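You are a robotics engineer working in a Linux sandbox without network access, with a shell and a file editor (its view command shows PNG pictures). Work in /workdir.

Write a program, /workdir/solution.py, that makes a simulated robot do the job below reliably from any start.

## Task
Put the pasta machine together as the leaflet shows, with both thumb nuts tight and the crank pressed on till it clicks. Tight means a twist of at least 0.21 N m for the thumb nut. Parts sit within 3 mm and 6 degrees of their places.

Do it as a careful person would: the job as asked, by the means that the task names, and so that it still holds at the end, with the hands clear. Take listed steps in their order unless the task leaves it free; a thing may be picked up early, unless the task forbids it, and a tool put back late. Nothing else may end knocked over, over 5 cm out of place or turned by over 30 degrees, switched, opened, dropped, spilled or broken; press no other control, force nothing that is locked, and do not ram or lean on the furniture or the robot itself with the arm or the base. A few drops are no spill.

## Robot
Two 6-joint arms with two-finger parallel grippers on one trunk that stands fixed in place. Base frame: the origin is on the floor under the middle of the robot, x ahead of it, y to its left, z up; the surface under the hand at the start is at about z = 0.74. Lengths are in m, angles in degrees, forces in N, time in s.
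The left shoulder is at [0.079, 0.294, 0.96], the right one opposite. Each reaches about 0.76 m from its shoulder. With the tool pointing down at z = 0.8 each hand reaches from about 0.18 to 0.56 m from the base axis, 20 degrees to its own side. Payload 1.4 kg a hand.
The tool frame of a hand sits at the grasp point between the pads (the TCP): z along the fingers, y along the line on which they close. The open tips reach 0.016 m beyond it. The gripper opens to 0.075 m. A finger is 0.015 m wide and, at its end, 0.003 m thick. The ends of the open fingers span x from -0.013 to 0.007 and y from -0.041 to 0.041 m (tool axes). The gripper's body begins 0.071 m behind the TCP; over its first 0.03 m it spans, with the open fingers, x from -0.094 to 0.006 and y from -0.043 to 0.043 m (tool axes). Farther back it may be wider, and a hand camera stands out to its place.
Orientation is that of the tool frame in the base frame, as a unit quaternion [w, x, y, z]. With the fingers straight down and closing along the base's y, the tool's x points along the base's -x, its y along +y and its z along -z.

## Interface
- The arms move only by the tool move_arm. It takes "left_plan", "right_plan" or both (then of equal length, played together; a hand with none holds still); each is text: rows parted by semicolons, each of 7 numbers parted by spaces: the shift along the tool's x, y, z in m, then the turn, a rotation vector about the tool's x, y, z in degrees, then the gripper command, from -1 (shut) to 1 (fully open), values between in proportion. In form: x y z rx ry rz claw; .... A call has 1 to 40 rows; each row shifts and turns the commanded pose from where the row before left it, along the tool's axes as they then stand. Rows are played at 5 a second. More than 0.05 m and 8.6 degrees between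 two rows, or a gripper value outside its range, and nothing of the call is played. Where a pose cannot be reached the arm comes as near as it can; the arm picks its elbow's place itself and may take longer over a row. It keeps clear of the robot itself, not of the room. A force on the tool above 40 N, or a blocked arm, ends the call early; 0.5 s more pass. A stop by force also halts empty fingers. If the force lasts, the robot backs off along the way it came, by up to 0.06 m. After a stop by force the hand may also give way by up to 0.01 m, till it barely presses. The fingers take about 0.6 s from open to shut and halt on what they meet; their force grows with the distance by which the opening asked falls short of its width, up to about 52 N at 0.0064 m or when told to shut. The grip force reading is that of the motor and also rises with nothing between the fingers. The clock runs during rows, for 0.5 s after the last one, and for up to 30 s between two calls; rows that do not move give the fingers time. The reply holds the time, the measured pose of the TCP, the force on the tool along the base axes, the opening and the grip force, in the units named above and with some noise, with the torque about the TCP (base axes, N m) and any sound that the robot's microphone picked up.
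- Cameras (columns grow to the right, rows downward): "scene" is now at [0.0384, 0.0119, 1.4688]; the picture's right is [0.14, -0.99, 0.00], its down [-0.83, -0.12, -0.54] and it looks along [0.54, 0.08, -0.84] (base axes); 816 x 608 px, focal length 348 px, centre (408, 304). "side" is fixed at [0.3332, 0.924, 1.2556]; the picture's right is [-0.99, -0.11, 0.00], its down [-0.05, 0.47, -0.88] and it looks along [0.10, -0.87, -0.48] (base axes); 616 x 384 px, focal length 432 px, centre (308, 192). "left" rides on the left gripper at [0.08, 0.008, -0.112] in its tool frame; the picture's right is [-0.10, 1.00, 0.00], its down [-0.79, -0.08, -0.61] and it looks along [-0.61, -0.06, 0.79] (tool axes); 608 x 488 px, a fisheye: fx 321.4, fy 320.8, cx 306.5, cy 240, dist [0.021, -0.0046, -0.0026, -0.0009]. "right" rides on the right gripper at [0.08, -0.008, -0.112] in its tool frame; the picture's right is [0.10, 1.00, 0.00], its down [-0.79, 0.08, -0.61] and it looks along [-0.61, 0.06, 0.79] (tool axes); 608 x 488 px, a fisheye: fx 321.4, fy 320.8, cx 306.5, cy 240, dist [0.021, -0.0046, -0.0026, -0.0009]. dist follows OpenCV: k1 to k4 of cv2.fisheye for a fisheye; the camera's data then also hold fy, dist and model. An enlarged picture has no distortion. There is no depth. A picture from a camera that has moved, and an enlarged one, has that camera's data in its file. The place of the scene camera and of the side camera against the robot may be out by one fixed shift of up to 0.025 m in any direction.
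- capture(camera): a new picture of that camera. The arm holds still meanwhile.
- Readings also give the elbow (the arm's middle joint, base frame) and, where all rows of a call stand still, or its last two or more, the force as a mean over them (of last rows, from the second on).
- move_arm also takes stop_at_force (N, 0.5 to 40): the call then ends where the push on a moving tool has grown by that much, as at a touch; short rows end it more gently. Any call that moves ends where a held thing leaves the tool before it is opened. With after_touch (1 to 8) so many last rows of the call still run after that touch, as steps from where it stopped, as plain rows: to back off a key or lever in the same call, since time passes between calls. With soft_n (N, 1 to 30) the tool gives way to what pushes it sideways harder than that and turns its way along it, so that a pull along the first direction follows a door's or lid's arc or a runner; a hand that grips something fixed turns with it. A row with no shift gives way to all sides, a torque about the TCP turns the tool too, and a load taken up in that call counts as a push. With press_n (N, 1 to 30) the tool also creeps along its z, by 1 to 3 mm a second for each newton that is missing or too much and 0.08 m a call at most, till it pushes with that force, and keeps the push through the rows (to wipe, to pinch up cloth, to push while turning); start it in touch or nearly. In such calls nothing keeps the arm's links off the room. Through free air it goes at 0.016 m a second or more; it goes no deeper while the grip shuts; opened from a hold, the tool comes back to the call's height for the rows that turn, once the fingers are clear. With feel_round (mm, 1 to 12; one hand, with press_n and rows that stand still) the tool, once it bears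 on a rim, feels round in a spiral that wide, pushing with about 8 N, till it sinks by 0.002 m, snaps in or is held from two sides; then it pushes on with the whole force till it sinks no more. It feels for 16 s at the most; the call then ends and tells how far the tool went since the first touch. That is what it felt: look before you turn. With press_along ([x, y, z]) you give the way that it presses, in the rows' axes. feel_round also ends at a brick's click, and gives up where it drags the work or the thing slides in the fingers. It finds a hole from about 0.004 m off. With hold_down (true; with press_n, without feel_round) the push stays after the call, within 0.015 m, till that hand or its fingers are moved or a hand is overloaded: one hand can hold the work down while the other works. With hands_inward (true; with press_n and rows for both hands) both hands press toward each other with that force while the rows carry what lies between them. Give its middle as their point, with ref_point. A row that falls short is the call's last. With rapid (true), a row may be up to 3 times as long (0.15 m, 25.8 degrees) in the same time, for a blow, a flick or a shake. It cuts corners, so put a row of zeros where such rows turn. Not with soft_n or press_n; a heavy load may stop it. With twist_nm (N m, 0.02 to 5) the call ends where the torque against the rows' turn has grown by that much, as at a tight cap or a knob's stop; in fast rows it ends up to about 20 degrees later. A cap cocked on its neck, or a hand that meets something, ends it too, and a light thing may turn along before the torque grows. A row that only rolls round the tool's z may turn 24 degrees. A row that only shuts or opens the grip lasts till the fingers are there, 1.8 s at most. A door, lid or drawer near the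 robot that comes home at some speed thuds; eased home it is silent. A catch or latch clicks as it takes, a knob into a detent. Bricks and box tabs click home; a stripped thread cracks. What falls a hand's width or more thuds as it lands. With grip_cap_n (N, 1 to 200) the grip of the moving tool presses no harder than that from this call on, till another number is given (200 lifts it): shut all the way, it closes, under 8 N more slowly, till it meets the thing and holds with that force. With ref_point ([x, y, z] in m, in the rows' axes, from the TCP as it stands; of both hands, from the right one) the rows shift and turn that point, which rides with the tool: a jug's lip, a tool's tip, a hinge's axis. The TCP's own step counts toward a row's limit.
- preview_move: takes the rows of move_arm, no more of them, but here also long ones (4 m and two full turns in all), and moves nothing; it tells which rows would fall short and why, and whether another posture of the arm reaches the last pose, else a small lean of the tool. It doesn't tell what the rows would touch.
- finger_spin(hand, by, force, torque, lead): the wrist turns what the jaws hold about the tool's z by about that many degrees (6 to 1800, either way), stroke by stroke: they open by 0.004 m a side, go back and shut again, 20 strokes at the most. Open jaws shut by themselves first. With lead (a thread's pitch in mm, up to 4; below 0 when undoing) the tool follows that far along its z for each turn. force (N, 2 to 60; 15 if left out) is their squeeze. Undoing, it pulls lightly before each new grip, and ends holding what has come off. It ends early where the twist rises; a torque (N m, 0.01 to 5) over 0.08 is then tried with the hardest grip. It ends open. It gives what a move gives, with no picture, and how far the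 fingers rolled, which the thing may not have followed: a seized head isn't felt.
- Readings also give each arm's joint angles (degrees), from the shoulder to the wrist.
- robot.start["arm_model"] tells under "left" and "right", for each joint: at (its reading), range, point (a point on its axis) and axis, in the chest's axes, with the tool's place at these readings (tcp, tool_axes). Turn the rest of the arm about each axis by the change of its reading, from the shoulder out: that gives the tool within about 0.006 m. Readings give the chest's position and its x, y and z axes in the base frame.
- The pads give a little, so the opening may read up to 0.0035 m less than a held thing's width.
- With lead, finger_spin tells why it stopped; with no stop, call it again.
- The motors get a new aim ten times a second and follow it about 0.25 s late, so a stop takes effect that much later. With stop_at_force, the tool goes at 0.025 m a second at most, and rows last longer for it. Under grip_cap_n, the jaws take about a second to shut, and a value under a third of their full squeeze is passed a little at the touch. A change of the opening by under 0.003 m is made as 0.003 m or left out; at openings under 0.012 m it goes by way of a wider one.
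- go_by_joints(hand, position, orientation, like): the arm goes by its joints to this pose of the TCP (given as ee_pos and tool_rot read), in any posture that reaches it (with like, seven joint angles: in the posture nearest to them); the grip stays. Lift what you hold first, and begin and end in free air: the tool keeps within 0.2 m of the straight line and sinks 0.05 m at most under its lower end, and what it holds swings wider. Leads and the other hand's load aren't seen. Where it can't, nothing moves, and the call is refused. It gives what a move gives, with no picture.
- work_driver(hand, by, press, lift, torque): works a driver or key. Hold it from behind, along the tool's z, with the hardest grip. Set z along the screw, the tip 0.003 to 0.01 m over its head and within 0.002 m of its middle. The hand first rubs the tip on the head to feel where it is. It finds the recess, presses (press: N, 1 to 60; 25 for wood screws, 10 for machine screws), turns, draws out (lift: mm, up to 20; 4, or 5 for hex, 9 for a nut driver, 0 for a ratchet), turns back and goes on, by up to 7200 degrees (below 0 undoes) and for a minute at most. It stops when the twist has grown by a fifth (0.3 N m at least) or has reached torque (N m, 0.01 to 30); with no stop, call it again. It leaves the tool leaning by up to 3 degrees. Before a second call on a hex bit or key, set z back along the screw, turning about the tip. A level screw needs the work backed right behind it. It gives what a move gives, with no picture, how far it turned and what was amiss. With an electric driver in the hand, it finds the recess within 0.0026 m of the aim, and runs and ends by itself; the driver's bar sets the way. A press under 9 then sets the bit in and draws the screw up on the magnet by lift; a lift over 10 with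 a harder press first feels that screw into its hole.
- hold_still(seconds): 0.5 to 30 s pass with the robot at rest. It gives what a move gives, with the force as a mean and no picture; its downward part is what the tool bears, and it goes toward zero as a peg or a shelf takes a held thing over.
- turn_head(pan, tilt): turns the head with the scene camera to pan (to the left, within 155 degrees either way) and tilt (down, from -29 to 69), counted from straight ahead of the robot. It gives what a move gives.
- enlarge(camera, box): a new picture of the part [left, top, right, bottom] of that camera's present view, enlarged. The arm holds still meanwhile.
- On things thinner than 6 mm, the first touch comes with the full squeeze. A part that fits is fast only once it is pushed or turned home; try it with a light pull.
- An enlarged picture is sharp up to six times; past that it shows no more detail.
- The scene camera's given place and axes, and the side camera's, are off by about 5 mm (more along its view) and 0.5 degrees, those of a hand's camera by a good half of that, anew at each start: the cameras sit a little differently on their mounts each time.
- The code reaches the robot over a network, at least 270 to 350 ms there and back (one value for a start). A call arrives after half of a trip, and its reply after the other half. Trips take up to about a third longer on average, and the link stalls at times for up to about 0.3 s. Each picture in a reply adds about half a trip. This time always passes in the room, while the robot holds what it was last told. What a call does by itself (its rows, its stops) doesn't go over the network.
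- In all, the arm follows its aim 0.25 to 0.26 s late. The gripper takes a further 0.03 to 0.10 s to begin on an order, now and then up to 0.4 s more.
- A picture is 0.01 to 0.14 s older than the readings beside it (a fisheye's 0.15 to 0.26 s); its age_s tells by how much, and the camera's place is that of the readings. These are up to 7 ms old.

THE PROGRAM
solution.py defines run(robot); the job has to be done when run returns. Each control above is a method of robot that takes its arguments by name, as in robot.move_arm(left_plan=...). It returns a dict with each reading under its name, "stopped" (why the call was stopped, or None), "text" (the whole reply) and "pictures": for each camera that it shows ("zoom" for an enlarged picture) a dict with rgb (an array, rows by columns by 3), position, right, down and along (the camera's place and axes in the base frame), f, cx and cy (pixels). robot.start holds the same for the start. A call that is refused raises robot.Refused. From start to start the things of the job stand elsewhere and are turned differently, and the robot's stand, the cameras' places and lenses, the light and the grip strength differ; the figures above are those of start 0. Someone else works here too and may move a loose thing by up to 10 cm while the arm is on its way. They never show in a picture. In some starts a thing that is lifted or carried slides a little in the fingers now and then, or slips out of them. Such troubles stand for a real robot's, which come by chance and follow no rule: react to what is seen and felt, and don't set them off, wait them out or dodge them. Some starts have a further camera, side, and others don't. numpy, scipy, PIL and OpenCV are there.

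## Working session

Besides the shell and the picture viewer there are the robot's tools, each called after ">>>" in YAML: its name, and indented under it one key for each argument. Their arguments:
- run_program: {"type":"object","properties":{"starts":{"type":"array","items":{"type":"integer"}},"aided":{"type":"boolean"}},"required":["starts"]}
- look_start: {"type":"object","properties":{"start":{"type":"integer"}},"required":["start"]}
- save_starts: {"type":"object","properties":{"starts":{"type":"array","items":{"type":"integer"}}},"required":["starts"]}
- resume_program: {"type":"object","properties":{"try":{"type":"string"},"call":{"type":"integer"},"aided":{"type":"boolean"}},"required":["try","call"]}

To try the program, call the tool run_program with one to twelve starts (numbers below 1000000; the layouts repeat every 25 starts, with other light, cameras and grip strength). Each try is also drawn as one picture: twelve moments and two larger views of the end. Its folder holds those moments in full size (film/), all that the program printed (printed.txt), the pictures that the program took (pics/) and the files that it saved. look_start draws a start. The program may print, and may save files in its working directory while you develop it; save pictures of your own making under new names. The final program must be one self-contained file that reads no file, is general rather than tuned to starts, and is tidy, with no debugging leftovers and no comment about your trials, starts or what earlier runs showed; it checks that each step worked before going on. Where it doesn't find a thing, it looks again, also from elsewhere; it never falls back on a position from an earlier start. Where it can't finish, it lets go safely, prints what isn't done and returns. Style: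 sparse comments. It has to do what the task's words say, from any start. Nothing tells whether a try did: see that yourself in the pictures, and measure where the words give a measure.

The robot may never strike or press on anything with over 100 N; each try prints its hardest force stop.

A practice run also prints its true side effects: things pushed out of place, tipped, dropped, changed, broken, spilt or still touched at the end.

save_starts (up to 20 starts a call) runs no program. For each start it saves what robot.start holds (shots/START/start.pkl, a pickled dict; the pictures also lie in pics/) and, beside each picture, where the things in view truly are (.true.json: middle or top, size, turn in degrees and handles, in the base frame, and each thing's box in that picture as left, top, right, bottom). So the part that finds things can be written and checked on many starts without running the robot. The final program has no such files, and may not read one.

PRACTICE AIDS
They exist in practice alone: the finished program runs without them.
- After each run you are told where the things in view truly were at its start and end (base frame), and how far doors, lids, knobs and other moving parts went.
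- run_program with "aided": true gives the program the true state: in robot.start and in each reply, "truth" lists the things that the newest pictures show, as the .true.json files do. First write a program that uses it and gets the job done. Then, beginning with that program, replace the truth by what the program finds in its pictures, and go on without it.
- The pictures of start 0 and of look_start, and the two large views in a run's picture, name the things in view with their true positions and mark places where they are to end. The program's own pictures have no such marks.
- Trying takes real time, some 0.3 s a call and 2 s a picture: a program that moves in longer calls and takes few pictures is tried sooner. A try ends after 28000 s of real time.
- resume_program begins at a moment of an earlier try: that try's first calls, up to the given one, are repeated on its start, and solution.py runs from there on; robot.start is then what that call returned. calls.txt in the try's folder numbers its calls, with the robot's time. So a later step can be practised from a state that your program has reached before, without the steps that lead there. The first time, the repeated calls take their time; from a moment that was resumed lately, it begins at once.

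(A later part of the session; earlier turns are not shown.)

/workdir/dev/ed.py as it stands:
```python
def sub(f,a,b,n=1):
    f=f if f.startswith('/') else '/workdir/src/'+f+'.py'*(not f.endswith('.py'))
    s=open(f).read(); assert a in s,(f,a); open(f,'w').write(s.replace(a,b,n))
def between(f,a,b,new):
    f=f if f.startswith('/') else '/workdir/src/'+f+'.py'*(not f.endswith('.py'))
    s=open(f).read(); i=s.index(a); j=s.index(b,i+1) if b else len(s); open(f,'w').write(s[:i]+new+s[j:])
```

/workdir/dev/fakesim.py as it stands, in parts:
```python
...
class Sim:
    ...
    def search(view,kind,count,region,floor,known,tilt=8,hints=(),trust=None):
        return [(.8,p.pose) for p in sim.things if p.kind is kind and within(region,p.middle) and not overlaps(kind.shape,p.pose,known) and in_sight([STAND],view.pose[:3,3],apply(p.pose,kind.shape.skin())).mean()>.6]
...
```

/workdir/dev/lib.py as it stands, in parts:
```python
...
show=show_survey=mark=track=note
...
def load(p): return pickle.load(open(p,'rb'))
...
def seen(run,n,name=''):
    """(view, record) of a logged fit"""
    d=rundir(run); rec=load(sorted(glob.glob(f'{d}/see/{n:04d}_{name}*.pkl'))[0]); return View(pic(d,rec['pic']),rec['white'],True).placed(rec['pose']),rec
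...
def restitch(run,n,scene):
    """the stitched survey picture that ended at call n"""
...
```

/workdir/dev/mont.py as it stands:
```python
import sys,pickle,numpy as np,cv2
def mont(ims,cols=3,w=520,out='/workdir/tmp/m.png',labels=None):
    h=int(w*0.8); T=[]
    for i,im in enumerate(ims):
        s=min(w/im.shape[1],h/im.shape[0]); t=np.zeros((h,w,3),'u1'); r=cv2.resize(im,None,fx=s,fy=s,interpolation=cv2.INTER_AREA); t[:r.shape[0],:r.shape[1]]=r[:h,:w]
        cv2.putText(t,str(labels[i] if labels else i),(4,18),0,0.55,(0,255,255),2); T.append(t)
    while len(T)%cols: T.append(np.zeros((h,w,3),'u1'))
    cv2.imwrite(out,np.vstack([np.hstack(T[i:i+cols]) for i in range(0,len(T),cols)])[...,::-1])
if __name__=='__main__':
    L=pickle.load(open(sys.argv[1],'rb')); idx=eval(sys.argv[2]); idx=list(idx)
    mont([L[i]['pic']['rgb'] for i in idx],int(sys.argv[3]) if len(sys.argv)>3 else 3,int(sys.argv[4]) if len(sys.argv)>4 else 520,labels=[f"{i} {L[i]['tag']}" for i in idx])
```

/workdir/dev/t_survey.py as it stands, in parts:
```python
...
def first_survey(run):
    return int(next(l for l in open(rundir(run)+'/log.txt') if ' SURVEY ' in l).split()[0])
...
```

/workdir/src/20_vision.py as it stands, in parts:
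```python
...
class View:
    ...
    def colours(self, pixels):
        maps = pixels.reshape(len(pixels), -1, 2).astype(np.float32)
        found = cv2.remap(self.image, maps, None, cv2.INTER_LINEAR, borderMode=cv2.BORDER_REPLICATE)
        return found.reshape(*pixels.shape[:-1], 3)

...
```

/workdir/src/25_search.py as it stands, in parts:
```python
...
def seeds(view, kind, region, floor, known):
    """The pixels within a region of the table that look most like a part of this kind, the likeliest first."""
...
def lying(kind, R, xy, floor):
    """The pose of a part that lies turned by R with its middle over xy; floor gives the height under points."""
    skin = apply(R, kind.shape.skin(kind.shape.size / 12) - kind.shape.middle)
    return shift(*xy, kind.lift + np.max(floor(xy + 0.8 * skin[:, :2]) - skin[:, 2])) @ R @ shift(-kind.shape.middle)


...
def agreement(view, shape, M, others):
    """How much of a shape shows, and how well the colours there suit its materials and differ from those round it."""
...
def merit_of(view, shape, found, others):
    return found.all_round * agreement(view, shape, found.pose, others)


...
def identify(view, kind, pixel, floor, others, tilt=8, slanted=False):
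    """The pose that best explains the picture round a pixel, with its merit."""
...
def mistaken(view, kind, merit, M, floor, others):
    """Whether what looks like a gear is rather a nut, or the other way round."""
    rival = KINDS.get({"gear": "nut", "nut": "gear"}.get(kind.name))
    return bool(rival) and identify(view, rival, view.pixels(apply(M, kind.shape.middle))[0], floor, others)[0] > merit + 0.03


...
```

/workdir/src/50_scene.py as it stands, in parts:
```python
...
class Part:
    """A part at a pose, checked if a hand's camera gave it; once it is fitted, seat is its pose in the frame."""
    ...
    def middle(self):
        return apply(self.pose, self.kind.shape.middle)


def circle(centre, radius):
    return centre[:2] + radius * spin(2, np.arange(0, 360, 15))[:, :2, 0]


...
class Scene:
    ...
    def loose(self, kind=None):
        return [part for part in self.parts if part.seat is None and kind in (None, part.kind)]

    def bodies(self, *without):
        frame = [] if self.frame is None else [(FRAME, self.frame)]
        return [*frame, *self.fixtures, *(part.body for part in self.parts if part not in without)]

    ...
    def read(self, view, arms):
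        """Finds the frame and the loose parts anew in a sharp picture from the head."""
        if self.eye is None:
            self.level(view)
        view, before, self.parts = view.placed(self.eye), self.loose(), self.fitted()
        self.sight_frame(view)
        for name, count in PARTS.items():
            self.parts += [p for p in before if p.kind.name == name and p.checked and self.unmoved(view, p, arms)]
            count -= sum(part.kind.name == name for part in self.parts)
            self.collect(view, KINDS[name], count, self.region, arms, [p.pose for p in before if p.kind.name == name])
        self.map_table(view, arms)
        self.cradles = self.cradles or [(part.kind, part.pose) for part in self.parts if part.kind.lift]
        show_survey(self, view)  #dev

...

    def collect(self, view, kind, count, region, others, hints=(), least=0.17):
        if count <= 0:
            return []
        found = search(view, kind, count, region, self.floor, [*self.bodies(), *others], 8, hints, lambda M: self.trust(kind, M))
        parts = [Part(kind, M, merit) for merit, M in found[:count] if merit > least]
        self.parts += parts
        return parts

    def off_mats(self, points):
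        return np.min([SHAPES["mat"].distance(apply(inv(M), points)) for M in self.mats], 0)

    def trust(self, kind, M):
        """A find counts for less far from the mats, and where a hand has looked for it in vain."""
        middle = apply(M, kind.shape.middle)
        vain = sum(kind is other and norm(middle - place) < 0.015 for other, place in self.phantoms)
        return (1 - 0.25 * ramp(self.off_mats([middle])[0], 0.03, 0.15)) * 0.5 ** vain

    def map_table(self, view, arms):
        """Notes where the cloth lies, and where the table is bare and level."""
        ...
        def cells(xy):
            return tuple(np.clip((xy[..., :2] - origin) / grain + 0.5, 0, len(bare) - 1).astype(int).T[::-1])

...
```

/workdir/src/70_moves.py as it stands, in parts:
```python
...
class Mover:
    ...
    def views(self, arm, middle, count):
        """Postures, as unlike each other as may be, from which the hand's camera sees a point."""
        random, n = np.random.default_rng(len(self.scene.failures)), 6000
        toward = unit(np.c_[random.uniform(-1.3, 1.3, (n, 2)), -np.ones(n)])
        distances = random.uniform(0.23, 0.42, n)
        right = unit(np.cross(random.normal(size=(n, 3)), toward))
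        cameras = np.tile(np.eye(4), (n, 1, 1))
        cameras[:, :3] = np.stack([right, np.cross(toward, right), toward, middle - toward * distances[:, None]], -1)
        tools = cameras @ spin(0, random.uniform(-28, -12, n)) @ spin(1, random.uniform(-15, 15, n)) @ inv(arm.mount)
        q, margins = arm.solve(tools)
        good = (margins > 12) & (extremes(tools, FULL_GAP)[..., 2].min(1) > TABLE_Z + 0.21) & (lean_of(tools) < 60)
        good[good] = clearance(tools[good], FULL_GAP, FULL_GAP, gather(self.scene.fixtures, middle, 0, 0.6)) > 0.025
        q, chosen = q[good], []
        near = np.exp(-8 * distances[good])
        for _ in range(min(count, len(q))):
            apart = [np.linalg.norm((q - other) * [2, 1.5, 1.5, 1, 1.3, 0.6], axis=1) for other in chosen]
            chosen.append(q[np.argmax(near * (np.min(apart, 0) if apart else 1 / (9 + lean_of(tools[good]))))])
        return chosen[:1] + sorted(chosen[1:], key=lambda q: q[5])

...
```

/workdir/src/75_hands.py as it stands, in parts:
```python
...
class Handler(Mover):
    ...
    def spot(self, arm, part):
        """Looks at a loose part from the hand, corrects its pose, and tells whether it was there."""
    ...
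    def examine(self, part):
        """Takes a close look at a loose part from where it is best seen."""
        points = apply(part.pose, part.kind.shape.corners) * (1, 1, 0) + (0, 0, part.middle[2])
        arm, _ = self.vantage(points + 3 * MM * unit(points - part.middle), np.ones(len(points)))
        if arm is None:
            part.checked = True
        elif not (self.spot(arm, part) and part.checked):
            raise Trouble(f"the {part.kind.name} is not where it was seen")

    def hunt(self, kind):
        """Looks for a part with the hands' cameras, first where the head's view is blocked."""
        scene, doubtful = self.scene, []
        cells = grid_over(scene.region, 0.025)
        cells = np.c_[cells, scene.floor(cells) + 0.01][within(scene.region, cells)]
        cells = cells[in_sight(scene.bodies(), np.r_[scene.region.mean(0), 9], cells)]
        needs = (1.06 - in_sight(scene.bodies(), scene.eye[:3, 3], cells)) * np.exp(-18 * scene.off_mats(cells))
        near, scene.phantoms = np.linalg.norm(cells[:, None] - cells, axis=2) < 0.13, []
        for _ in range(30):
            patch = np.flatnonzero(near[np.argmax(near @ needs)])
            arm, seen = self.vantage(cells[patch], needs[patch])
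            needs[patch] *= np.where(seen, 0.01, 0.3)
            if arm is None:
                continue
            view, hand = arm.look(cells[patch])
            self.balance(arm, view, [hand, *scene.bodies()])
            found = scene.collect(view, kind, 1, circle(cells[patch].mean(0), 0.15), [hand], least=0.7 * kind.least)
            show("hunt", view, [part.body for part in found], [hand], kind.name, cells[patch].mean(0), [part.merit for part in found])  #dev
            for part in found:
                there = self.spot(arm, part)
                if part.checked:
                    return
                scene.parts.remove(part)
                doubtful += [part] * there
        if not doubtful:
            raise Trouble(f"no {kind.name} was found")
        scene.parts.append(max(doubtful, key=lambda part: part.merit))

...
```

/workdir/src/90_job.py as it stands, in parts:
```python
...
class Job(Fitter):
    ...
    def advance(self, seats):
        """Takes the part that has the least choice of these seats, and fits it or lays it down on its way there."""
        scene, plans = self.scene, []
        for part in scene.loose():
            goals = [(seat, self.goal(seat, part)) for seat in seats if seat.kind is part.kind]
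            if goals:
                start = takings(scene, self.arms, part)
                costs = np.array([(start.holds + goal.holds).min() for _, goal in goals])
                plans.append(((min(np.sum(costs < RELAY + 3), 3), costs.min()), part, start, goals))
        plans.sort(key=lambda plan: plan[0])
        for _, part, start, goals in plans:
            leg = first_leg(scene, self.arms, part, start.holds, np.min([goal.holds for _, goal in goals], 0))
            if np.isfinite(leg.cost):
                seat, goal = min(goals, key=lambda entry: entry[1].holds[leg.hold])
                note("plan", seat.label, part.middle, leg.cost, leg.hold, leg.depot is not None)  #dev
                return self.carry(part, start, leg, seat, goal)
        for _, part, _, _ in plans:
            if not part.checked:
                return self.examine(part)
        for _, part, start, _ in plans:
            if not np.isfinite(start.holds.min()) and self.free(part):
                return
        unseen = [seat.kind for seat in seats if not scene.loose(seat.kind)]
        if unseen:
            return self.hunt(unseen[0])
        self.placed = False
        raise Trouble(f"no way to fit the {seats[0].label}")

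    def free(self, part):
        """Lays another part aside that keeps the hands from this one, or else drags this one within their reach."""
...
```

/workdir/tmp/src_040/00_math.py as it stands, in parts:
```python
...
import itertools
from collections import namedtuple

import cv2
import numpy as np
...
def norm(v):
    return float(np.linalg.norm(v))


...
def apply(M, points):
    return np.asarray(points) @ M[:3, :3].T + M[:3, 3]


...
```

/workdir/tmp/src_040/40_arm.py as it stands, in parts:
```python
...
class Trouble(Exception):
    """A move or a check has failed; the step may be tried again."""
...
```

```bash
cd /workdir; cat > /tmp/a.py <<'E'
from lib import *
from t_survey import first_survey
run='040_start73'; sc=load(f'/workdir/tmp/sv_{run}.pkl'); v=restitch(run,first_survey(run),sc); kind=KINDS['nut']
print([(p.middle.round(3),round(p.merit,2)) for p in sc.loose(kind)])
known=[b for b in sc.bodies() if b[0] is not kind.shape]
S=list(itertools.islice(seeds(v,kind,sc.region,sc.floor,known),60)); k=v.image.shape[1]/1500
for px in (np.array([606,408])*k,np.array([1070,234])*k):
    m,M=identify(v,kind,px,sc.floor,known); f=fit(v,kind.shape,M,(3,3,3,3,3,3),known,blur=MM)
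    print(m,apply(M,kind.shape.middle),f[1:],agreement(v,kind.shape,M,known),[i for i,s in enumerate(S) if norm(s-px)<25],mistaken(v,kind,m,M,sc.floor,known), v.colours(px[None])/v.white, v.colours(px[None]+[8,0])/v.white,v.white)
E
./py /tmp/a.py
```

```text
[(array([ 0.183, -0.547,  0.753]), np.float64(0.19)), (array([ 0.488, -0.385,  0.757]), np.float64(0.19))]
0.12054836153329483 [0.3654 0.1485 0.7487] (0.23023192314161037, np.float64(47.81118068978156), 0.23028393337966524) 0.496743381023407 [1] False [[0.2896 0.2707 0.326 ]] [[1.1521 1.0885 1.0743]] [183.7264 192.6995 196.2027]
0.18697561379504854 [ 0.4884 -0.3854  0.7572] (0.4238141318984645, np.float64(47.62218990105716), 0.4250619915183236) 0.44000000357627866 [11] False [[0.4316 0.405  0.4198]] [[1.0727 0.9963 0.9756]] [183.7264 192.6995 196.2027]
```

```bash
cd /workdir; cat > /tmp/a.py <<'E'
from lib import *
import re,collections
from multiprocessing import Pool
cv2.setNumThreads(1)
def one(d):
    L=open(d+'/log.txt').read().split('\n'); out=[]
    for i,l in enumerate(L):
        m=re.match(r'(\d+) SEE spot ([a-z ]+) ([\d.]+)',l)
        if not m: continue
        nxt=next((x for x in L[i+1:i+12] if 'lifted' in x or 'SETBACK' in x),'')
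        good='lifted' in nxt or 'slipped' in nxt or 'left the tool' in nxt
        v,rec=seen(d,int(m[1]),'spot'); sh,M=rec['items'][0]
        f=fit(v,sh,M,(2,2,1,2,2,2),rec['others'],blur=0.5*MM)
        out.append((m[2],good,merit_of(v,sh,f,rec['others']),float(m[3]),d[-2:]+':'+m[1],nxt[-40:]))
    return out
R=sum(Pool(2).map(one,glob.glob('/workdir/runs/039*')+glob.glob('/workdir/runs/040*')),[])
for k in PARTS:
    g=sorted(r[2] for r in R if r[0]==k and r[1]); b=sorted((round(r[2],2),r[4]) for r in R if r[0]==k and not r[1])
    print(k,len(g),np.round(g[:5],2),round(np.median(g),2),'| other',[(float(x),y) for x,y in b[-7:]])
E
./py /tmp/a.py
```

```text
guard 31 [0.38 0.39 0.42 0.42 0.47] 0.57 | other [(0.53, '55:889')]
grooved roller 32 [0.35 0.37 0.37 0.38 0.38] 0.44 | other []
feed table 12 [0.61 0.64 0.76 0.76 0.76] 0.83 | other [(0.78, '71:886')]
keeper 36 [0.27 0.3  0.33 0.35 0.4 ] 0.54 | other [(0.45, '42:531'), (0.46, '68:503'), (0.48, '42:500'), (0.53, '50:674'), (0.55, '50:686'), (0.57, '42:520'), (0.6, '42:482')]
drive roller 17 [0.27 0.28 0.29 0.31 0.32] 0.34 | other []
smooth roller 17 [0.22 0.25 0.28 0.29 0.31] 0.36 | other [(0.15, '37:224')]
block 77 [0.46 0.48 0.48 0.49 0.51] 0.74 | other [(0.1, '63:1074'), (0.24, '63:785'), (0.26, '63:954'), (0.51, '45:546'), (0.53, '63:1017'), (0.58, '63:848'), (0.78, '37:428')]
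gear 64 [0.33 0.35 0.36 0.37 0.37] 0.52 | other []
crank 15 [0.23 0.31 0.31 0.33 0.34] 0.36 | other [(0.16, '36:1078'), (0.37, '50:1186')]
nut 29 [0.33 0.36 0.37 0.4  0.42] 0.58 | other [(0.32, '54:630'), (0.33, '73:603'), (0.44, '71:458'), (0.55, '47:455'), (0.65, '36:707'), (0.65, '36:718'), (0.65, '40:689')]
```

```bash
cd /workdir; cat > /tmp/a.py <<'E'
from ed import *
between('50_scene','''            self.collect(view, KINDS[name]''','''        self.map_table(''','''            if count > 0:
                self.collect(view, KINDS[name], count, arms, [p.pose for p in before if p.kind.name == name])
''')
between('50_scene','''    def collect(''','''    def off_mats''','''    def collect(self, view, kind, count, others, hints):
        """Adds the best finds of a kind; the more often they have proved false, the clearer they must be."""
        found = search(view, kind, count, self.region, self.floor, [*self.bodies(), *others], 8, hints, partial(self.trust, kind))
        least = min(0.17 + 0.04 * sum(kind is other for other, _ in self.phantoms), 0.29)
        self.parts += [Part(kind, M, merit) for merit, M in found[:count] if merit > least]

''')
sub('00_math','from collections import namedtuple\n','from collections import namedtuple\nfrom functools import partial\n')
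sub('75_hands','''        near, scene.phantoms = np.linalg.norm(cells[:, None] - cells, axis=2) < 0.13, []
''','''        near = np.linalg.norm(cells[:, None] - cells, axis=2) < 0.13
''')
between('75_hands','''            found = scene.collect(view, kind, 1''','''        if not doubtful''','''            found = search(view, kind, 1, circle(cells[patch].mean(0), 0.15), scene.floor, [hand, *scene.bodies()])
            found = [Part(kind, M, merit) for merit, M in found[:2] if merit > 0.7 * kind.least]
            show("hunt", view, [part.body for part in found], [hand], kind.name, cells[patch].mean(0), [part.merit for part in found])  #dev
            for part in found:
                doubtful += [part] * self.spot(arm, part)
                if part.checked:
                    return scene.parts.append(part)
''')
sub('75_hands','''        scene.parts.append(max(doubtful, key=lambda part: part.merit))''','''        scene.parts.append(max(doubtful, key=lambda part: part.merit * scene.trust(kind, part.pose)))''')
sub('75_hands','''        if arm is None:
            part.checked = True
        elif not (self.spot(arm, part) and part.checked):
            raise Trouble(f"the {part.kind.name} is not where it was seen")
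''','''        if arm and not self.spot(arm, part):
            raise Trouble(f"the {part.kind.name} is not where it was seen")
        part.checked = True
''')
sub('70_moves','np.random.default_rng(len(self.scene.failures))','np.random.default_rng(len(self.scene.failures + self.scene.phantoms))')
sub('90_job','''        self.placed = False
        raise''','''        self.placed = False
        for _, part, _, _ in plans:
            part.checked = part.merit > part.kind.least + 0.12
        raise''')
from lib import *
sc=load('/workdir/data/scene23.pkl'); k=KINDS['nut']
for p,xy in zip(sc.loose(k),((0.362,0.146),(0.4884,-0.3854))): p.pose=lying(k,UPRIGHT,np.array(xy),sc.floor)
pickle.dump(sc,open('/workdir/data/scene23.pkl','wb'))
E
./py /tmp/a.py; head -14 src/00_math.py; cd dev;  timeout 550 python3 fakesim.py "[7,13,23]" "job.assemble(); job.retire()" | uniq -c; grep -h "RAKE\|raked" ../tmp/fake{7,13,23}.txt
```

```text
"""Assembles the pasta machine: rollers, gears, blocks, keepers, nuts, feed table, guard, crank."""
import copy
import itertools
from collections import namedtuple
from functools import partial

import cv2
import numpy as np
from scipy.optimize import least_squares
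from scipy.sparse import coo_matrix, csgraph
from scipy.spatial import cKDTree
from scipy.spatial.transform import Rotation

MM = 0.001
      1 Setback: no room for the right arm.
      1 13 calls 581 simtime 806 cpu 40 fitted 19
      1 7 calls 581 simtime 788 cpu 43 fitted 19
      1 23 calls 573 simtime 806 cpu 41 fitted 19
472 RAKE guard right 45.00 [-0.01 0.01 0.00]
478 raked None [-0.01 -0.01 -3.01] [-14.14 14.14 0.00] [-14.12 14.12 -0.01] [-0.10 -0.20 0.60]
312 RAKE block right 45.00 [0.01 0.00 0.00]
314 RAKE block right 45.00 [0.01 0.00 0.00]
320 raked None [-0.01 -0.01 -2.99] [10.00 0.00 0.00] [9.99 -0.00 0.00] [0.30 -0.50 -0.50]
```

```bash
cd /workdir; ls; wc -l src/*.py; df -h . | tail -1; free -m
```

```text
data
dev
pics
py
runs
shots
solution.py
src
start0
tmp
   101 src/00_math.py
   196 src/10_shape.py
   117 src/15_parts.py
   286 src/20_vision.py
   188 src/25_search.py
    71 src/30_kin.py
    70 src/35_hand.py
   222 src/40_arm.py
   237 src/50_scene.py
    89 src/60_grips.py
   282 src/65_plan.py
   130 src/67_stand.py
   218 src/70_moves.py
   278 src/75_hands.py
   352 src/80_fit.py
   157 src/90_job.py
  2994 total
/dev/vda        252G   19G   63G  23% /
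               total        used        free      shared  buff/cache   available
Mem:            3984         393        3162          13         696        3591
Swap:              0           0           0
```

```bash
cd /workdir; cat src/60_grips.py src/65_plan.py
```

```text
# ---------------------------------------------------------------- ways to hold a part, and its seats

TAKE_GAP, FREE_GAP = 10 * MM, 6 * MM


def grips_at(point, closing, width, leans, depths, cost=0.0, both=False, aside=0, down=-Z):
    """Tool poses round a point (mm) that come from above, leaning about the line on which they close."""
    for y, lean, (depth, extra) in itertools.product((closing, -closing)[:1 + both], leans, depths.items()):
        z = turn(y, lean)[:3, :3] @ down
        R = np.c_[np.cross(y, z), y, z]
        yield pose(R, (np.array(point) - R @ (aside, 0, depth)) * MM), width * MM, cost + extra


def grip_options(name):
    leans, round_leans = range(-45, 46, 15), range(0, 360, 15)
    if "roller" in name:
        return [grips_at((s, 0, 0), Y, 30.4, leans, {6: 0, 11: 0.4}, (s / 20) ** 2, name == "drive roller")
                for s in range(-32, 33, 8)]
    if name == "gear":
        return [grips_at((0, 0, 0), Y, 31, range(-90, 91, 15), {11: 0, 8: 0.3}, aside=aside, cost=cost)
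                for aside, cost in ((2, 0), (-1, 0.5))]
    if name == "block":
        depths = {9: 0, 12: 0.2, 14: 0.8}
        return [grips_at((0, 0, 6), Y, 22, round_leans, depths), grips_at((0, 0, 5), X, 19, round_leans, depths, 0.5)]
    if name == "keeper":
        return [grips_at((0, s, 4), X, 27, leans, {11: 0, 13: 0.5}, abs(s) / 30) for s in range(-36, 37, 12)]
    if name == "nut":
        return [grips_at((0, 0, 10.8), Y, 27, round_leans, {10: 0, 13: 0.5})]
    if name == "feed table":
        return [grips_at((s, 0, 6), Y, 48.2, leans, {10: 0, 13: 0.5}, abs(s) / 30) for s in range(-40, 41, 20)]
    if name == "guard":
        return [*(grips_at((9, 0, 133), closing, width, range(-60, 61, 15), {8: 0, 11: 0.5}, both=True)
                  for closing, width in ((Y, 13.4), (X, 17))),
                *(grips_at((-13, y, 3), Z, 6, range(-30, 31, 15), {8: 2}, abs(y) / 30, True, down=X) for y in (-52, -22, 0, 22, 52)),
                *(grips_at((15, 60.6 * s, z), Y, 4, range(-45, 46, 15), {10: 4}, abs(z - 60) / 30, True, down=-X)
                  for s in SIDES for z in (20, 60, 95))]
    return [((turn(X, side, np.array([0, 0, -THROW * MM])) @ G, width, cost)
             for side in (-90, 90) for G, width, cost in grips_at((s, 0, -THROW), Y, 21.4, leans, {8: 0}, abs(s - 42) / 10, True))
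            for s in (36, 42, 48)]


class Grips:
    """All grips of a kind, as tool poses in the part's axes."""

    def __init__(self, kind):
        tools, widths, costs = map(np.array, zip(*itertools.chain(*grip_options(kind.name))))
        free = clearance(tools, widths + 3 * MM, widths + TAKE_GAP, kind.shape.skin(2 * MM)) > 0.5 * MM
        self.tools, self.widths, self.costs = tools[free], widths[free], costs[free]


GRIPS = {name: Grips(KINDS[name]) for name in PARTS}


class Seat:
    """A place in the frame. The part comes from the direction way, first can touch at the distance entry,
    and at the distance stop goes on only by turning or pressing."""

    def __init__(self, name, label, place, way, entry, stop=0.0):
        self.kind, self.label, self.pose = KINDS[name], label, shift(np.array(place) * MM)
        self.way, self.entry, self.stop = way, entry * MM, stop * MM
        self.run_up = way * (self.entry + 0.014) + 6 * MM * Z - 0.025 * X * (name == "guard")
        self.part, self.fast = None, False
        self.turns = spin(0, np.arange(0, 360, 15)) if name == "crank" else self.kind.turns

    def back(self, distance):
        return shift(self.way * distance) @ self.pose

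    def holds(self, M, place):
        """Whether a part that is seen at M has gone home to its place."""
        away = apply(M, self.kind.shape.corners) - apply(place, self.kind.shape.corners)
        proud, tilt = away @ self.way, angle(M[:3, :3] @ self.way, place[:3, :3] @ self.way)
        return proud.mean() + proud.max() < 5 * MM and norm(np.cross(away.mean(0), self.way)) < 4.5 * MM and tilt < 4


def leaflet_steps():
    """The seats in the leaflet's order; within a step the order is free."""
    slots, plates = list(zip(("front", "back"), SLOTS)), list(zip(("gear side", "crank side"), PLATES))
    steps = []
    for level, z, names in (("lower", LOW_AXLE, ("grooved roller", "drive roller")),
                            ("upper", HIGH_AXLE, ("grooved roller", "smooth roller"))):
        steps.append([Seat(name, f"{level} {slot} roller", (15, y, z), Z, PLATE_TOP + 15.2 - z)
                      for name, (slot, y) in zip(names, slots)])
        steps.append([Seat("gear", f"{level} {slot} gear", (-64.7, y, z), -X, 18) for slot, y in slots])
    return steps + [
        [Seat("block", f"{slot} {side} block", (x, y, 134), Z, 15) for side, x in plates for slot, y in slots],
        [Seat("keeper", f"{side} keeper", (x, MID_Y, 146), Z, 20) for side, x in plates],
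        [Seat("nut", f"{side} nut", (x, MID_Y, 155.6), Z, 10, 6) for side, x in plates],
        [Seat("feed table", "feed table", (15, 78, 82), Z, 10), Seat("guard", "guard", (-91.8, MID_Y, 12), Z, 12.8)],
        [Seat("crank", "crank", (99, SLOTS[1], LOW_AXLE), X, 19.5, 7.5)]]
# ---------------------------------------------------------------- choosing grips

RELAY, STAND_OFF, LIFT, RAKING = 8.0, 0.06, 0.035, 6.0
TILTS = (15, 0, 30, -15, 45, -30)


def lean_of(tools):
    return np.degrees(np.arccos(np.clip(-tools[..., 2, 2], -1, 1)))


def reach_costs(arm, tools, away):
    """The cost of tool poses for an arm, which also has to back off from them along the tool and by away."""
    margins, moved = arm.solve(tools)[1], tools.copy()
    moved[..., :3, 3] += away
    for others in (moved, tools @ shift(-0.7 * STAND_OFF * Z)):
        ok = margins > 2
        margins[ok] = np.minimum(margins[ok], arm.solve(others[ok])[1])
    return np.where(margins > 2, 4 * (1 - ramp(margins, 2, 16)) ** 2, np.inf)


def room_costs(room, least):
    return np.where(room > least, 2.5 * (1 - ramp(room, least, least + 5 * MM)) ** 2, np.inf)


class Options:
    """Ways to hold a part at one pose: tool poses, each with its grip's number and a cost."""

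    def __init__(self, kind, M, turns, askew=False):
        self.grips, variants, extras = GRIPS[kind.name], [], []
        square = M @ turns[:, None] @ self.grips.tools @ shift(0.01 * Z)
        for tilt, yaw in itertools.product((0, -10, 10), (0, -12, 12, -24, 24)) if askew else [(0, 0)]:
            tools = square @ turn(X, tilt)
            tools[..., :3, :3] = turn(Z, yaw)[:3, :3] @ tools[..., :3, :3]
            variants.append(tools @ shift(-0.01 * Z))
            extras.append((tilt / 7) ** 2 + (yaw / 10) ** 2)
        tools = np.array(variants)
        variant, turned, index = np.indices(tools.shape[:3])
        costs = self.grips.costs[index] + (lean_of(tools) / 40) ** 2 + np.array(extras)[variant]
        keep = lean_of(tools) < 63
        self.tools, self.index, self.costs, self.parts = tools[keep], index[keep], costs[keep], (M @ turns)[turned[keep]]

    @property
    def widths(self):
        return self.grips.widths[self.index]

    def add(self, costs):
        self.costs = self.costs + costs
        return self.only(np.isfinite(self.costs))

    def only(self, keep):
        self.tools, self.index, self.costs, self.parts = (a[keep] for a in (self.tools, self.index, self.costs, self.parts))
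        return self

    def over(self, floor, shape):
        """Raises the fingers clear of a floor, and keeps the ways in which both still bite on the part."""
        points = extremes(self.tools, self.widths + TAKE_GAP)
        heights = points[..., 2] - floor(points)
        rise = np.maximum(2.5 * MM - heights[:, :8].min(1), 0)
        self.tools[:, 2, 3] += rise
        pads = np.array([(0, side, z * MM, 1) for side in SIDES for z in (13.5, 10, 6)])[None].repeat(len(rise), 0)
        pads[..., 1] *= self.widths[:, None] / 2 - 3 * MM
        pads = pads @ (np.linalg.inv(self.parts) @ self.tools).transpose(0, 2, 1)
        bite = shape.distance(pads[..., :3].reshape(-1, 3)).reshape(-1, 2, 3).min(2).max(1) < 0.3 * MM
        costs = (rise / (2.5 * MM)) ** 2 + room_costs(heights[:, 8:].min(1), 4 * MM)
        return self.add(np.where(bite & (rise < 6 * MM), costs, np.inf))

    def moved(self, M):
        other = copy.copy(self)
        other.tools, other.parts = M @ self.tools, M @ self.parts
        return other

    def rate(self, arms, away, extra=0):
        self.rated = np.array([self.costs + reach_costs(arm, self.tools, away) for arm in arms]) + extra
        self.holds = np.full((len(arms), len(self.grips.costs)), np.inf)
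        for hold, rated in zip(self.holds, self.rated):
            np.minimum.at(hold, self.index, rated)
        return self

    def best(self, hold):
        return int(np.argmin(np.where(self.index == hold[1], self.rated[hold[0]], np.inf)))


def table_options(scene, arms, kind, M, without, askew=False):
    """Ways to take a part that lies at M, or to lay it there."""
    options = Options(kind, M, kind.turns, askew).over(scene.floor, kind.shape)
    options.only(np.any([arm.solve(options.tools)[1] > 2 for arm in arms], 0))
    points = scene.points(apply(M, kind.shape.middle), without)
    for away, back, extra, least in ((0, 0, 0, 1.5), (0, STAND_OFF, 1, 4), (0, 0.6 * STAND_OFF, 0, 3), (LIFT, 0, 0, 1.5)):
        tools, wide = shift(away * Z) @ options.tools @ shift(-back * Z), np.minimum(options.widths + TAKE_GAP + extra, FULL_GAP)
        options.add(room_costs(clearance(tools, options.widths, wide, points), least * MM) / (1 + 2 * bool(away or back)))
    return options.add(scene.shunned(options.tools)).rate(arms, LIFT * Z)


def takings(scene, arms, part):
    return table_options(scene, arms, part.kind, part.pose, part, not part.kind.round)


def points_round(bodies, place):
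    """Points on bodies that are given in the frame's axes."""
    return gather([(shape, shift(TABLE_Z * Z) @ M) for shape, M in bodies], place + TABLE_Z * Z, 0.075, 0.27) - TABLE_Z * Z


def seat_options(seat, bodies):
    """Ways to hold a part in its seat among the bodies that are there already, all in the frame's axes."""
    options = Options(seat.kind, seat.pose, seat.turns).over(lambda points: 0, seat.kind.shape)
    options.only(np.abs(options.tools[:, 2, 1]) < 0.55)
    if seat.kind.name == "nut":
        options.add((lean_of(options.tools) / 20) ** 2)
    points = points_round(bodies, seat.pose[:3, 3])
    for away, back in ((0, 0), (seat.entry + 0.014, 0), (0.5 * seat.entry, 0), (0, 0.02), (0, 0.04)):
        tools = shift(away * seat.way) @ options.tools @ shift(-back * Z)
        room = clearance(tools, options.widths, options.widths + FREE_GAP * (not away), points)
        options.add(room_costs(room, 0.5 * MM) / (1 + 5 * bool(away or back)))
    return options


def lowered(arm, tools, cranks, tilt, share, points):
    """Tool poses once the crank has gone a share of its way to hanging, with its handle slipping in the fingers so that
    the hand turns by that share of tilt only; and which of them are free."""
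    rolls, handle = np.degrees(np.arctan2(cranks[..., 2, 1], cranks[..., 2, 2])), shift(0, 0, -THROW * MM)
    grips = handle @ spin(0, (rolls - np.sign(rolls) * tilt) * share) @ inv(handle) @ np.linalg.inv(cranks) @ tools
    tools, skin = cranks @ spin(0, -rolls * share) @ grips, SHAPES["crank"].skin(2 * MM)
    free = (arm.solve(tools)[1] > 2) & (extremes(tools, 0.04)[..., 2].min(1) > MAT_Z + 2 * MM)
    free[free] = clearance(grips[free], 0.021, 0.04, skin[skin[:, 0] < 26 * MM]) > MM
    free[free] = clearance(tools[free], 0.021, 0.04, points) > 5 * MM
    return tools, free


class Pokes:
    """Tool poses, in the frame's axes, at which the finger tips push on a point (mm), or on either side of it."""

    def __init__(self, points, force, bodies, opening=0, steepest=45, lowest=0.02):
        self.force, self.opening, way, self.tools = force, opening, unit(force), np.zeros((0, 4, 4))
        leans, rolls = (range(15, 91, 15), (0, 180)) if opening else (range(0, steepest + 1, 15), range(0, 360, 30))
        turns = np.array([swing(Z, way) @ turn(Z, side) @ turn(Y, lean) @ turn(Z, roll) for lean in leans
                          for side in range(0, 360, 30 if lean else 360) for roll in rolls])
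        turns = turns[lean_of(turns) < (63 if opening else 180)]
        tips = TIP + np.clip(4 * way @ turns[:, :3, :3], -1, 1) * (6.5 * MM, 3 * MM, 0)
        for point in np.array(points) * MM:
            tools = shift(point) @ turns @ np.array([shift(-tip) for tip in tips])
            around = points_round(bodies, point)
            room = clearance(shift(-8 * MM * way) @ tools, opening, opening, around)
            free = (room > 5 * MM) & (extremes(tools, opening)[..., 2].min(1) > lowest)
            self.tools = np.vstack([self.tools, tools[free]])

    def costs(self, arm, frames, fixtures, step=1):
        """The cost of each tool pose at each pose of the frame; the soft joints must not give too far."""
        tools = frames[:, None] @ self.tools[::step]
        costs = reach_costs(arm, tools, np.zeros(3))
        reached = np.isfinite(costs)
        q = arm.solve(tools[reached])[0]
        give = arm.deflection(q, (frames[:, :3, :3] @ self.force)[np.nonzero(reached)[0]], TIP)
        travel = np.linalg.norm((arm.forward(q + give) - arm.forward(q))[:, :3, 3], axis=1)
        strain = np.maximum(np.abs(give).max(1, initial=0) / 14, travel / 0.095)
        costs[reached] += 3 * strain ** 3 + 9 * (arm.margin(q + give) < 1) + 40 * (1 - ramp(arm.room(q, fixtures), 0, 0.04)) ** 2
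        return costs + bool(self.opening) * (lean_of(tools) / 40) ** 2


class Depots:
    """Places to lay a part down on its way, to change the grip or the hand."""

    def __init__(self, scene, arms, part, avoid=()):
        kind, poses, holds, room = part.kind, [], [], scene.bare_room(part, avoid)
        grid = grid_over(scene.region, 0.012)
        grid = grid[room(grid) > 0.016]
        for R in kind.attitudes(15):
            M = lying(kind, R, np.zeros(2), lambda points: -kind.lift)
            options = Options(kind, M, kind.turns).over(lambda points: 0, kind.shape).add(unsteady(kind, R))
            rooms = np.minimum(room(grid[:, None] + apply(M, kind.shape.skin(10 * MM))[:, :2]).min(1), 0.03)
            for _ in range(16 if len(options.costs) else 0):
                if rooms.max(initial=0) < 6 * MM:
                    break
                xy = grid[rooms.argmax()]
                place = shift(*xy, scene.floor(xy))
                poses.append(place @ M)
                holds.append(options.moved(place).rate(arms, LIFT * Z).holds + 0.01 / rooms.max())
                rooms[np.linalg.norm(grid - xy, axis=1) < 0.065] = 0
        self.scene, self.arms, self.part, self.checked = scene, arms, part, {}
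        for other, M in scene.cradles:
            for N in (M, M @ turn(Z, 180)) if other.shape.girth == kind.shape.girth and not overlaps(
                    kind.shape, M, scene.bodies(part)) else ():
                self.checked[len(poses)] = table_options(scene, arms, kind, N, part)
                holds.append(self.checked[len(poses)].holds)
                poses.append(N)
        self.poses, self.holds = poses, np.reshape(holds, (len(poses), len(arms), len(GRIPS[kind.name].costs)))

    def check(self, i):
        """Rates a place anew, with regard to the things round it."""
        options = self.checked[i] = table_options(self.scene, self.arms, self.part.kind, self.poses[i], self.part)
        self.holds[i] = np.maximum(self.holds[i], options.holds + unsteady(self.part.kind, self.poses[i]))

    def spread(self, holds):
        """The costs of holds after each further lay-down."""
        stages = [holds]
        for _ in range(3 if self.poses else 0):
            stages.append(((stages[-1] + self.holds).min((1, 2))[:, None, None] + self.holds).min(0) + RELAY)
        return np.array(stages)


def unsteady(kind, R):
    """What a way to lie costs because the part may roll off or topple."""
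    if kind.round and angle(R[:3, :3] @ kind.axis, Z) % 179 > 1:
        return 12
    return 1.5 * (kind.name == "block" and R[2, 2] > 0.9)


Leg = namedtuple("Leg", "cost hold depot")


def first_leg(scene, arms, part, start, goal):
    """The cheapest way from the holds at the start to those at the goal: its first hold, and where that ends."""
    direct = start + goal
    if direct.min() < RELAY + 3 or not np.isfinite(start.min() + goal.min()):
        return Leg(direct.min(), np.unravel_index(direct.argmin(), direct.shape), None)
    depots = Depots(scene, arms, part)
    while True:
        stages = depots.spread(goal)
        totals = stages + start
        count, *hold = np.unravel_index(totals.argmin(), totals.shape)
        chain, held = [], tuple(hold)
        for stage in stages[:count][::-1] if np.isfinite(totals.min()) else ():
            onward = depots.holds + stage
            chain.append(int(np.argmin(onward.min((1, 2)) + depots.holds[:, held[0], held[1]])))
            held = np.unravel_index(onward[chain[-1]].argmin(), stage.shape)
        unchecked = set(chain) - set(depots.checked)
        if not unchecked:
            return Leg(totals.min(), tuple(hold), depots.checked[chain[0]] if chain else None)
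        for i in unchecked:
            depots.check(i)


def leg_aside(scene, arms, part, start, goal, avoid):
    """The cheapest way to lay a part down away from some places, if possible so that it can go on to its goal."""
    depots = Depots(scene, arms, part, avoid)
    while depots.poses:
        onward = np.minimum((depots.holds + depots.spread(goal).min(0)).min((1, 2)), 40)
        totals = depots.holds + start + onward[:, None, None]
        i, *hold = np.unravel_index(totals.argmin(), totals.shape)
        if i in depots.checked or not np.isfinite(totals.min()):
            return Leg(totals.min(), tuple(hold), depots.checked.get(i))
        depots.check(i)
    return Leg(np.inf, None, None)


def level_tops(part):
    """Points well inside the level faces that a part turns upward."""
    shape, eye = part.kind.shape, part.middle + 9 * Z
    xy = grid_over(apply(part.pose, shape.corners), shape.size / 14)
    rays = unit(np.c_[xy, np.full(len(xy), part.middle[2])] + 3.5 * MM * np.array([0 * X, X, -X, Y, -Y])[:, None] - eye)
    depths = np.minimum([trace([part.body], eye, group)[0] for group in rays], 20)
    level = (np.ptp(depths, axis=0) < 2 * MM) & (depths[0] < 20)
    return eye + rays[0, level] * depths[0, level, None]


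def best_rake(scene, arms, part):
    """The cheapest way to drag a part to where it can be taken: the arm, its tool pose and the stroke."""
    tops, best, table = level_tops(part), (np.inf, None), shift(TABLE_Z * Z)
    tops = tops[::len(tops) // 16 + 1]
    bodies = [(shape, inv(table) @ M) for shape, M in scene.bodies()]
    tools = table @ Pokes((tops - TABLE_Z * Z) / MM, -RAKING * Z, bodies, 0, 60, 0.012).tools
    costs = np.array([reach_costs(arm, tools, 0.02 * Z) + scene.shunned(tools) for arm in arms]) + (lean_of(tools) / 40) ** 2
    reached = np.isfinite(costs).any(0)
    tools, costs = tools[reached], costs[:, reached]
    skin, points = apply(part.pose, part.kind.shape.skin()), scene.points(part.middle, part, near=0.15)
    levers = (tools @ np.r_[TIP, 1])[:, :3] - part.middle
    for way in spin(2, np.arange(0, 360, 22.5))[:, :3, 0] if len(tools) else ():
        room = part.kind.shape.distance(apply(inv(part.pose), points)).min(initial=1)
        for step in range(1, 9):
            stroke = 0.01 * step * way
            M = shift(stroke) @ part.pose
            if (part.kind.shape.distance(apply(inv(M), points)).min(initial=1) < min(room - 0.5 * MM, 3 * MM)
                    or (skin[:, 2] - scene.floor(skin + stroke)).min() < min((skin[:, 2] - scene.floor(skin)).min(), 0) - 3 * MM
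                    or not within(scene.outline((0.04, 0.15), 0.15), part.middle + stroke)):
                break
            taking = table_options(scene, arms, part.kind, M, part, True).holds.min() if step in (1, 2, 3, 5, 8) else np.inf
            if taking + step / 3 < best[0]:
                ends = shift(stroke) @ tools
                totals = costs + [reach_costs(arm, ends, 0.02 * Z) for arm in arms] + taking + step / 3
                totals += room_costs(clearance(ends, 0, 0, points), 4 * MM) + 40 * np.linalg.norm(np.cross(levers, way)[:, 2:], axis=1)
                side, i = np.unravel_index(totals.argmin(), totals.shape)
                best = min(best, (totals.min(), (arms[side], part, tools[i], stroke)), key=lambda entry: entry[0])
    return best[1]
```

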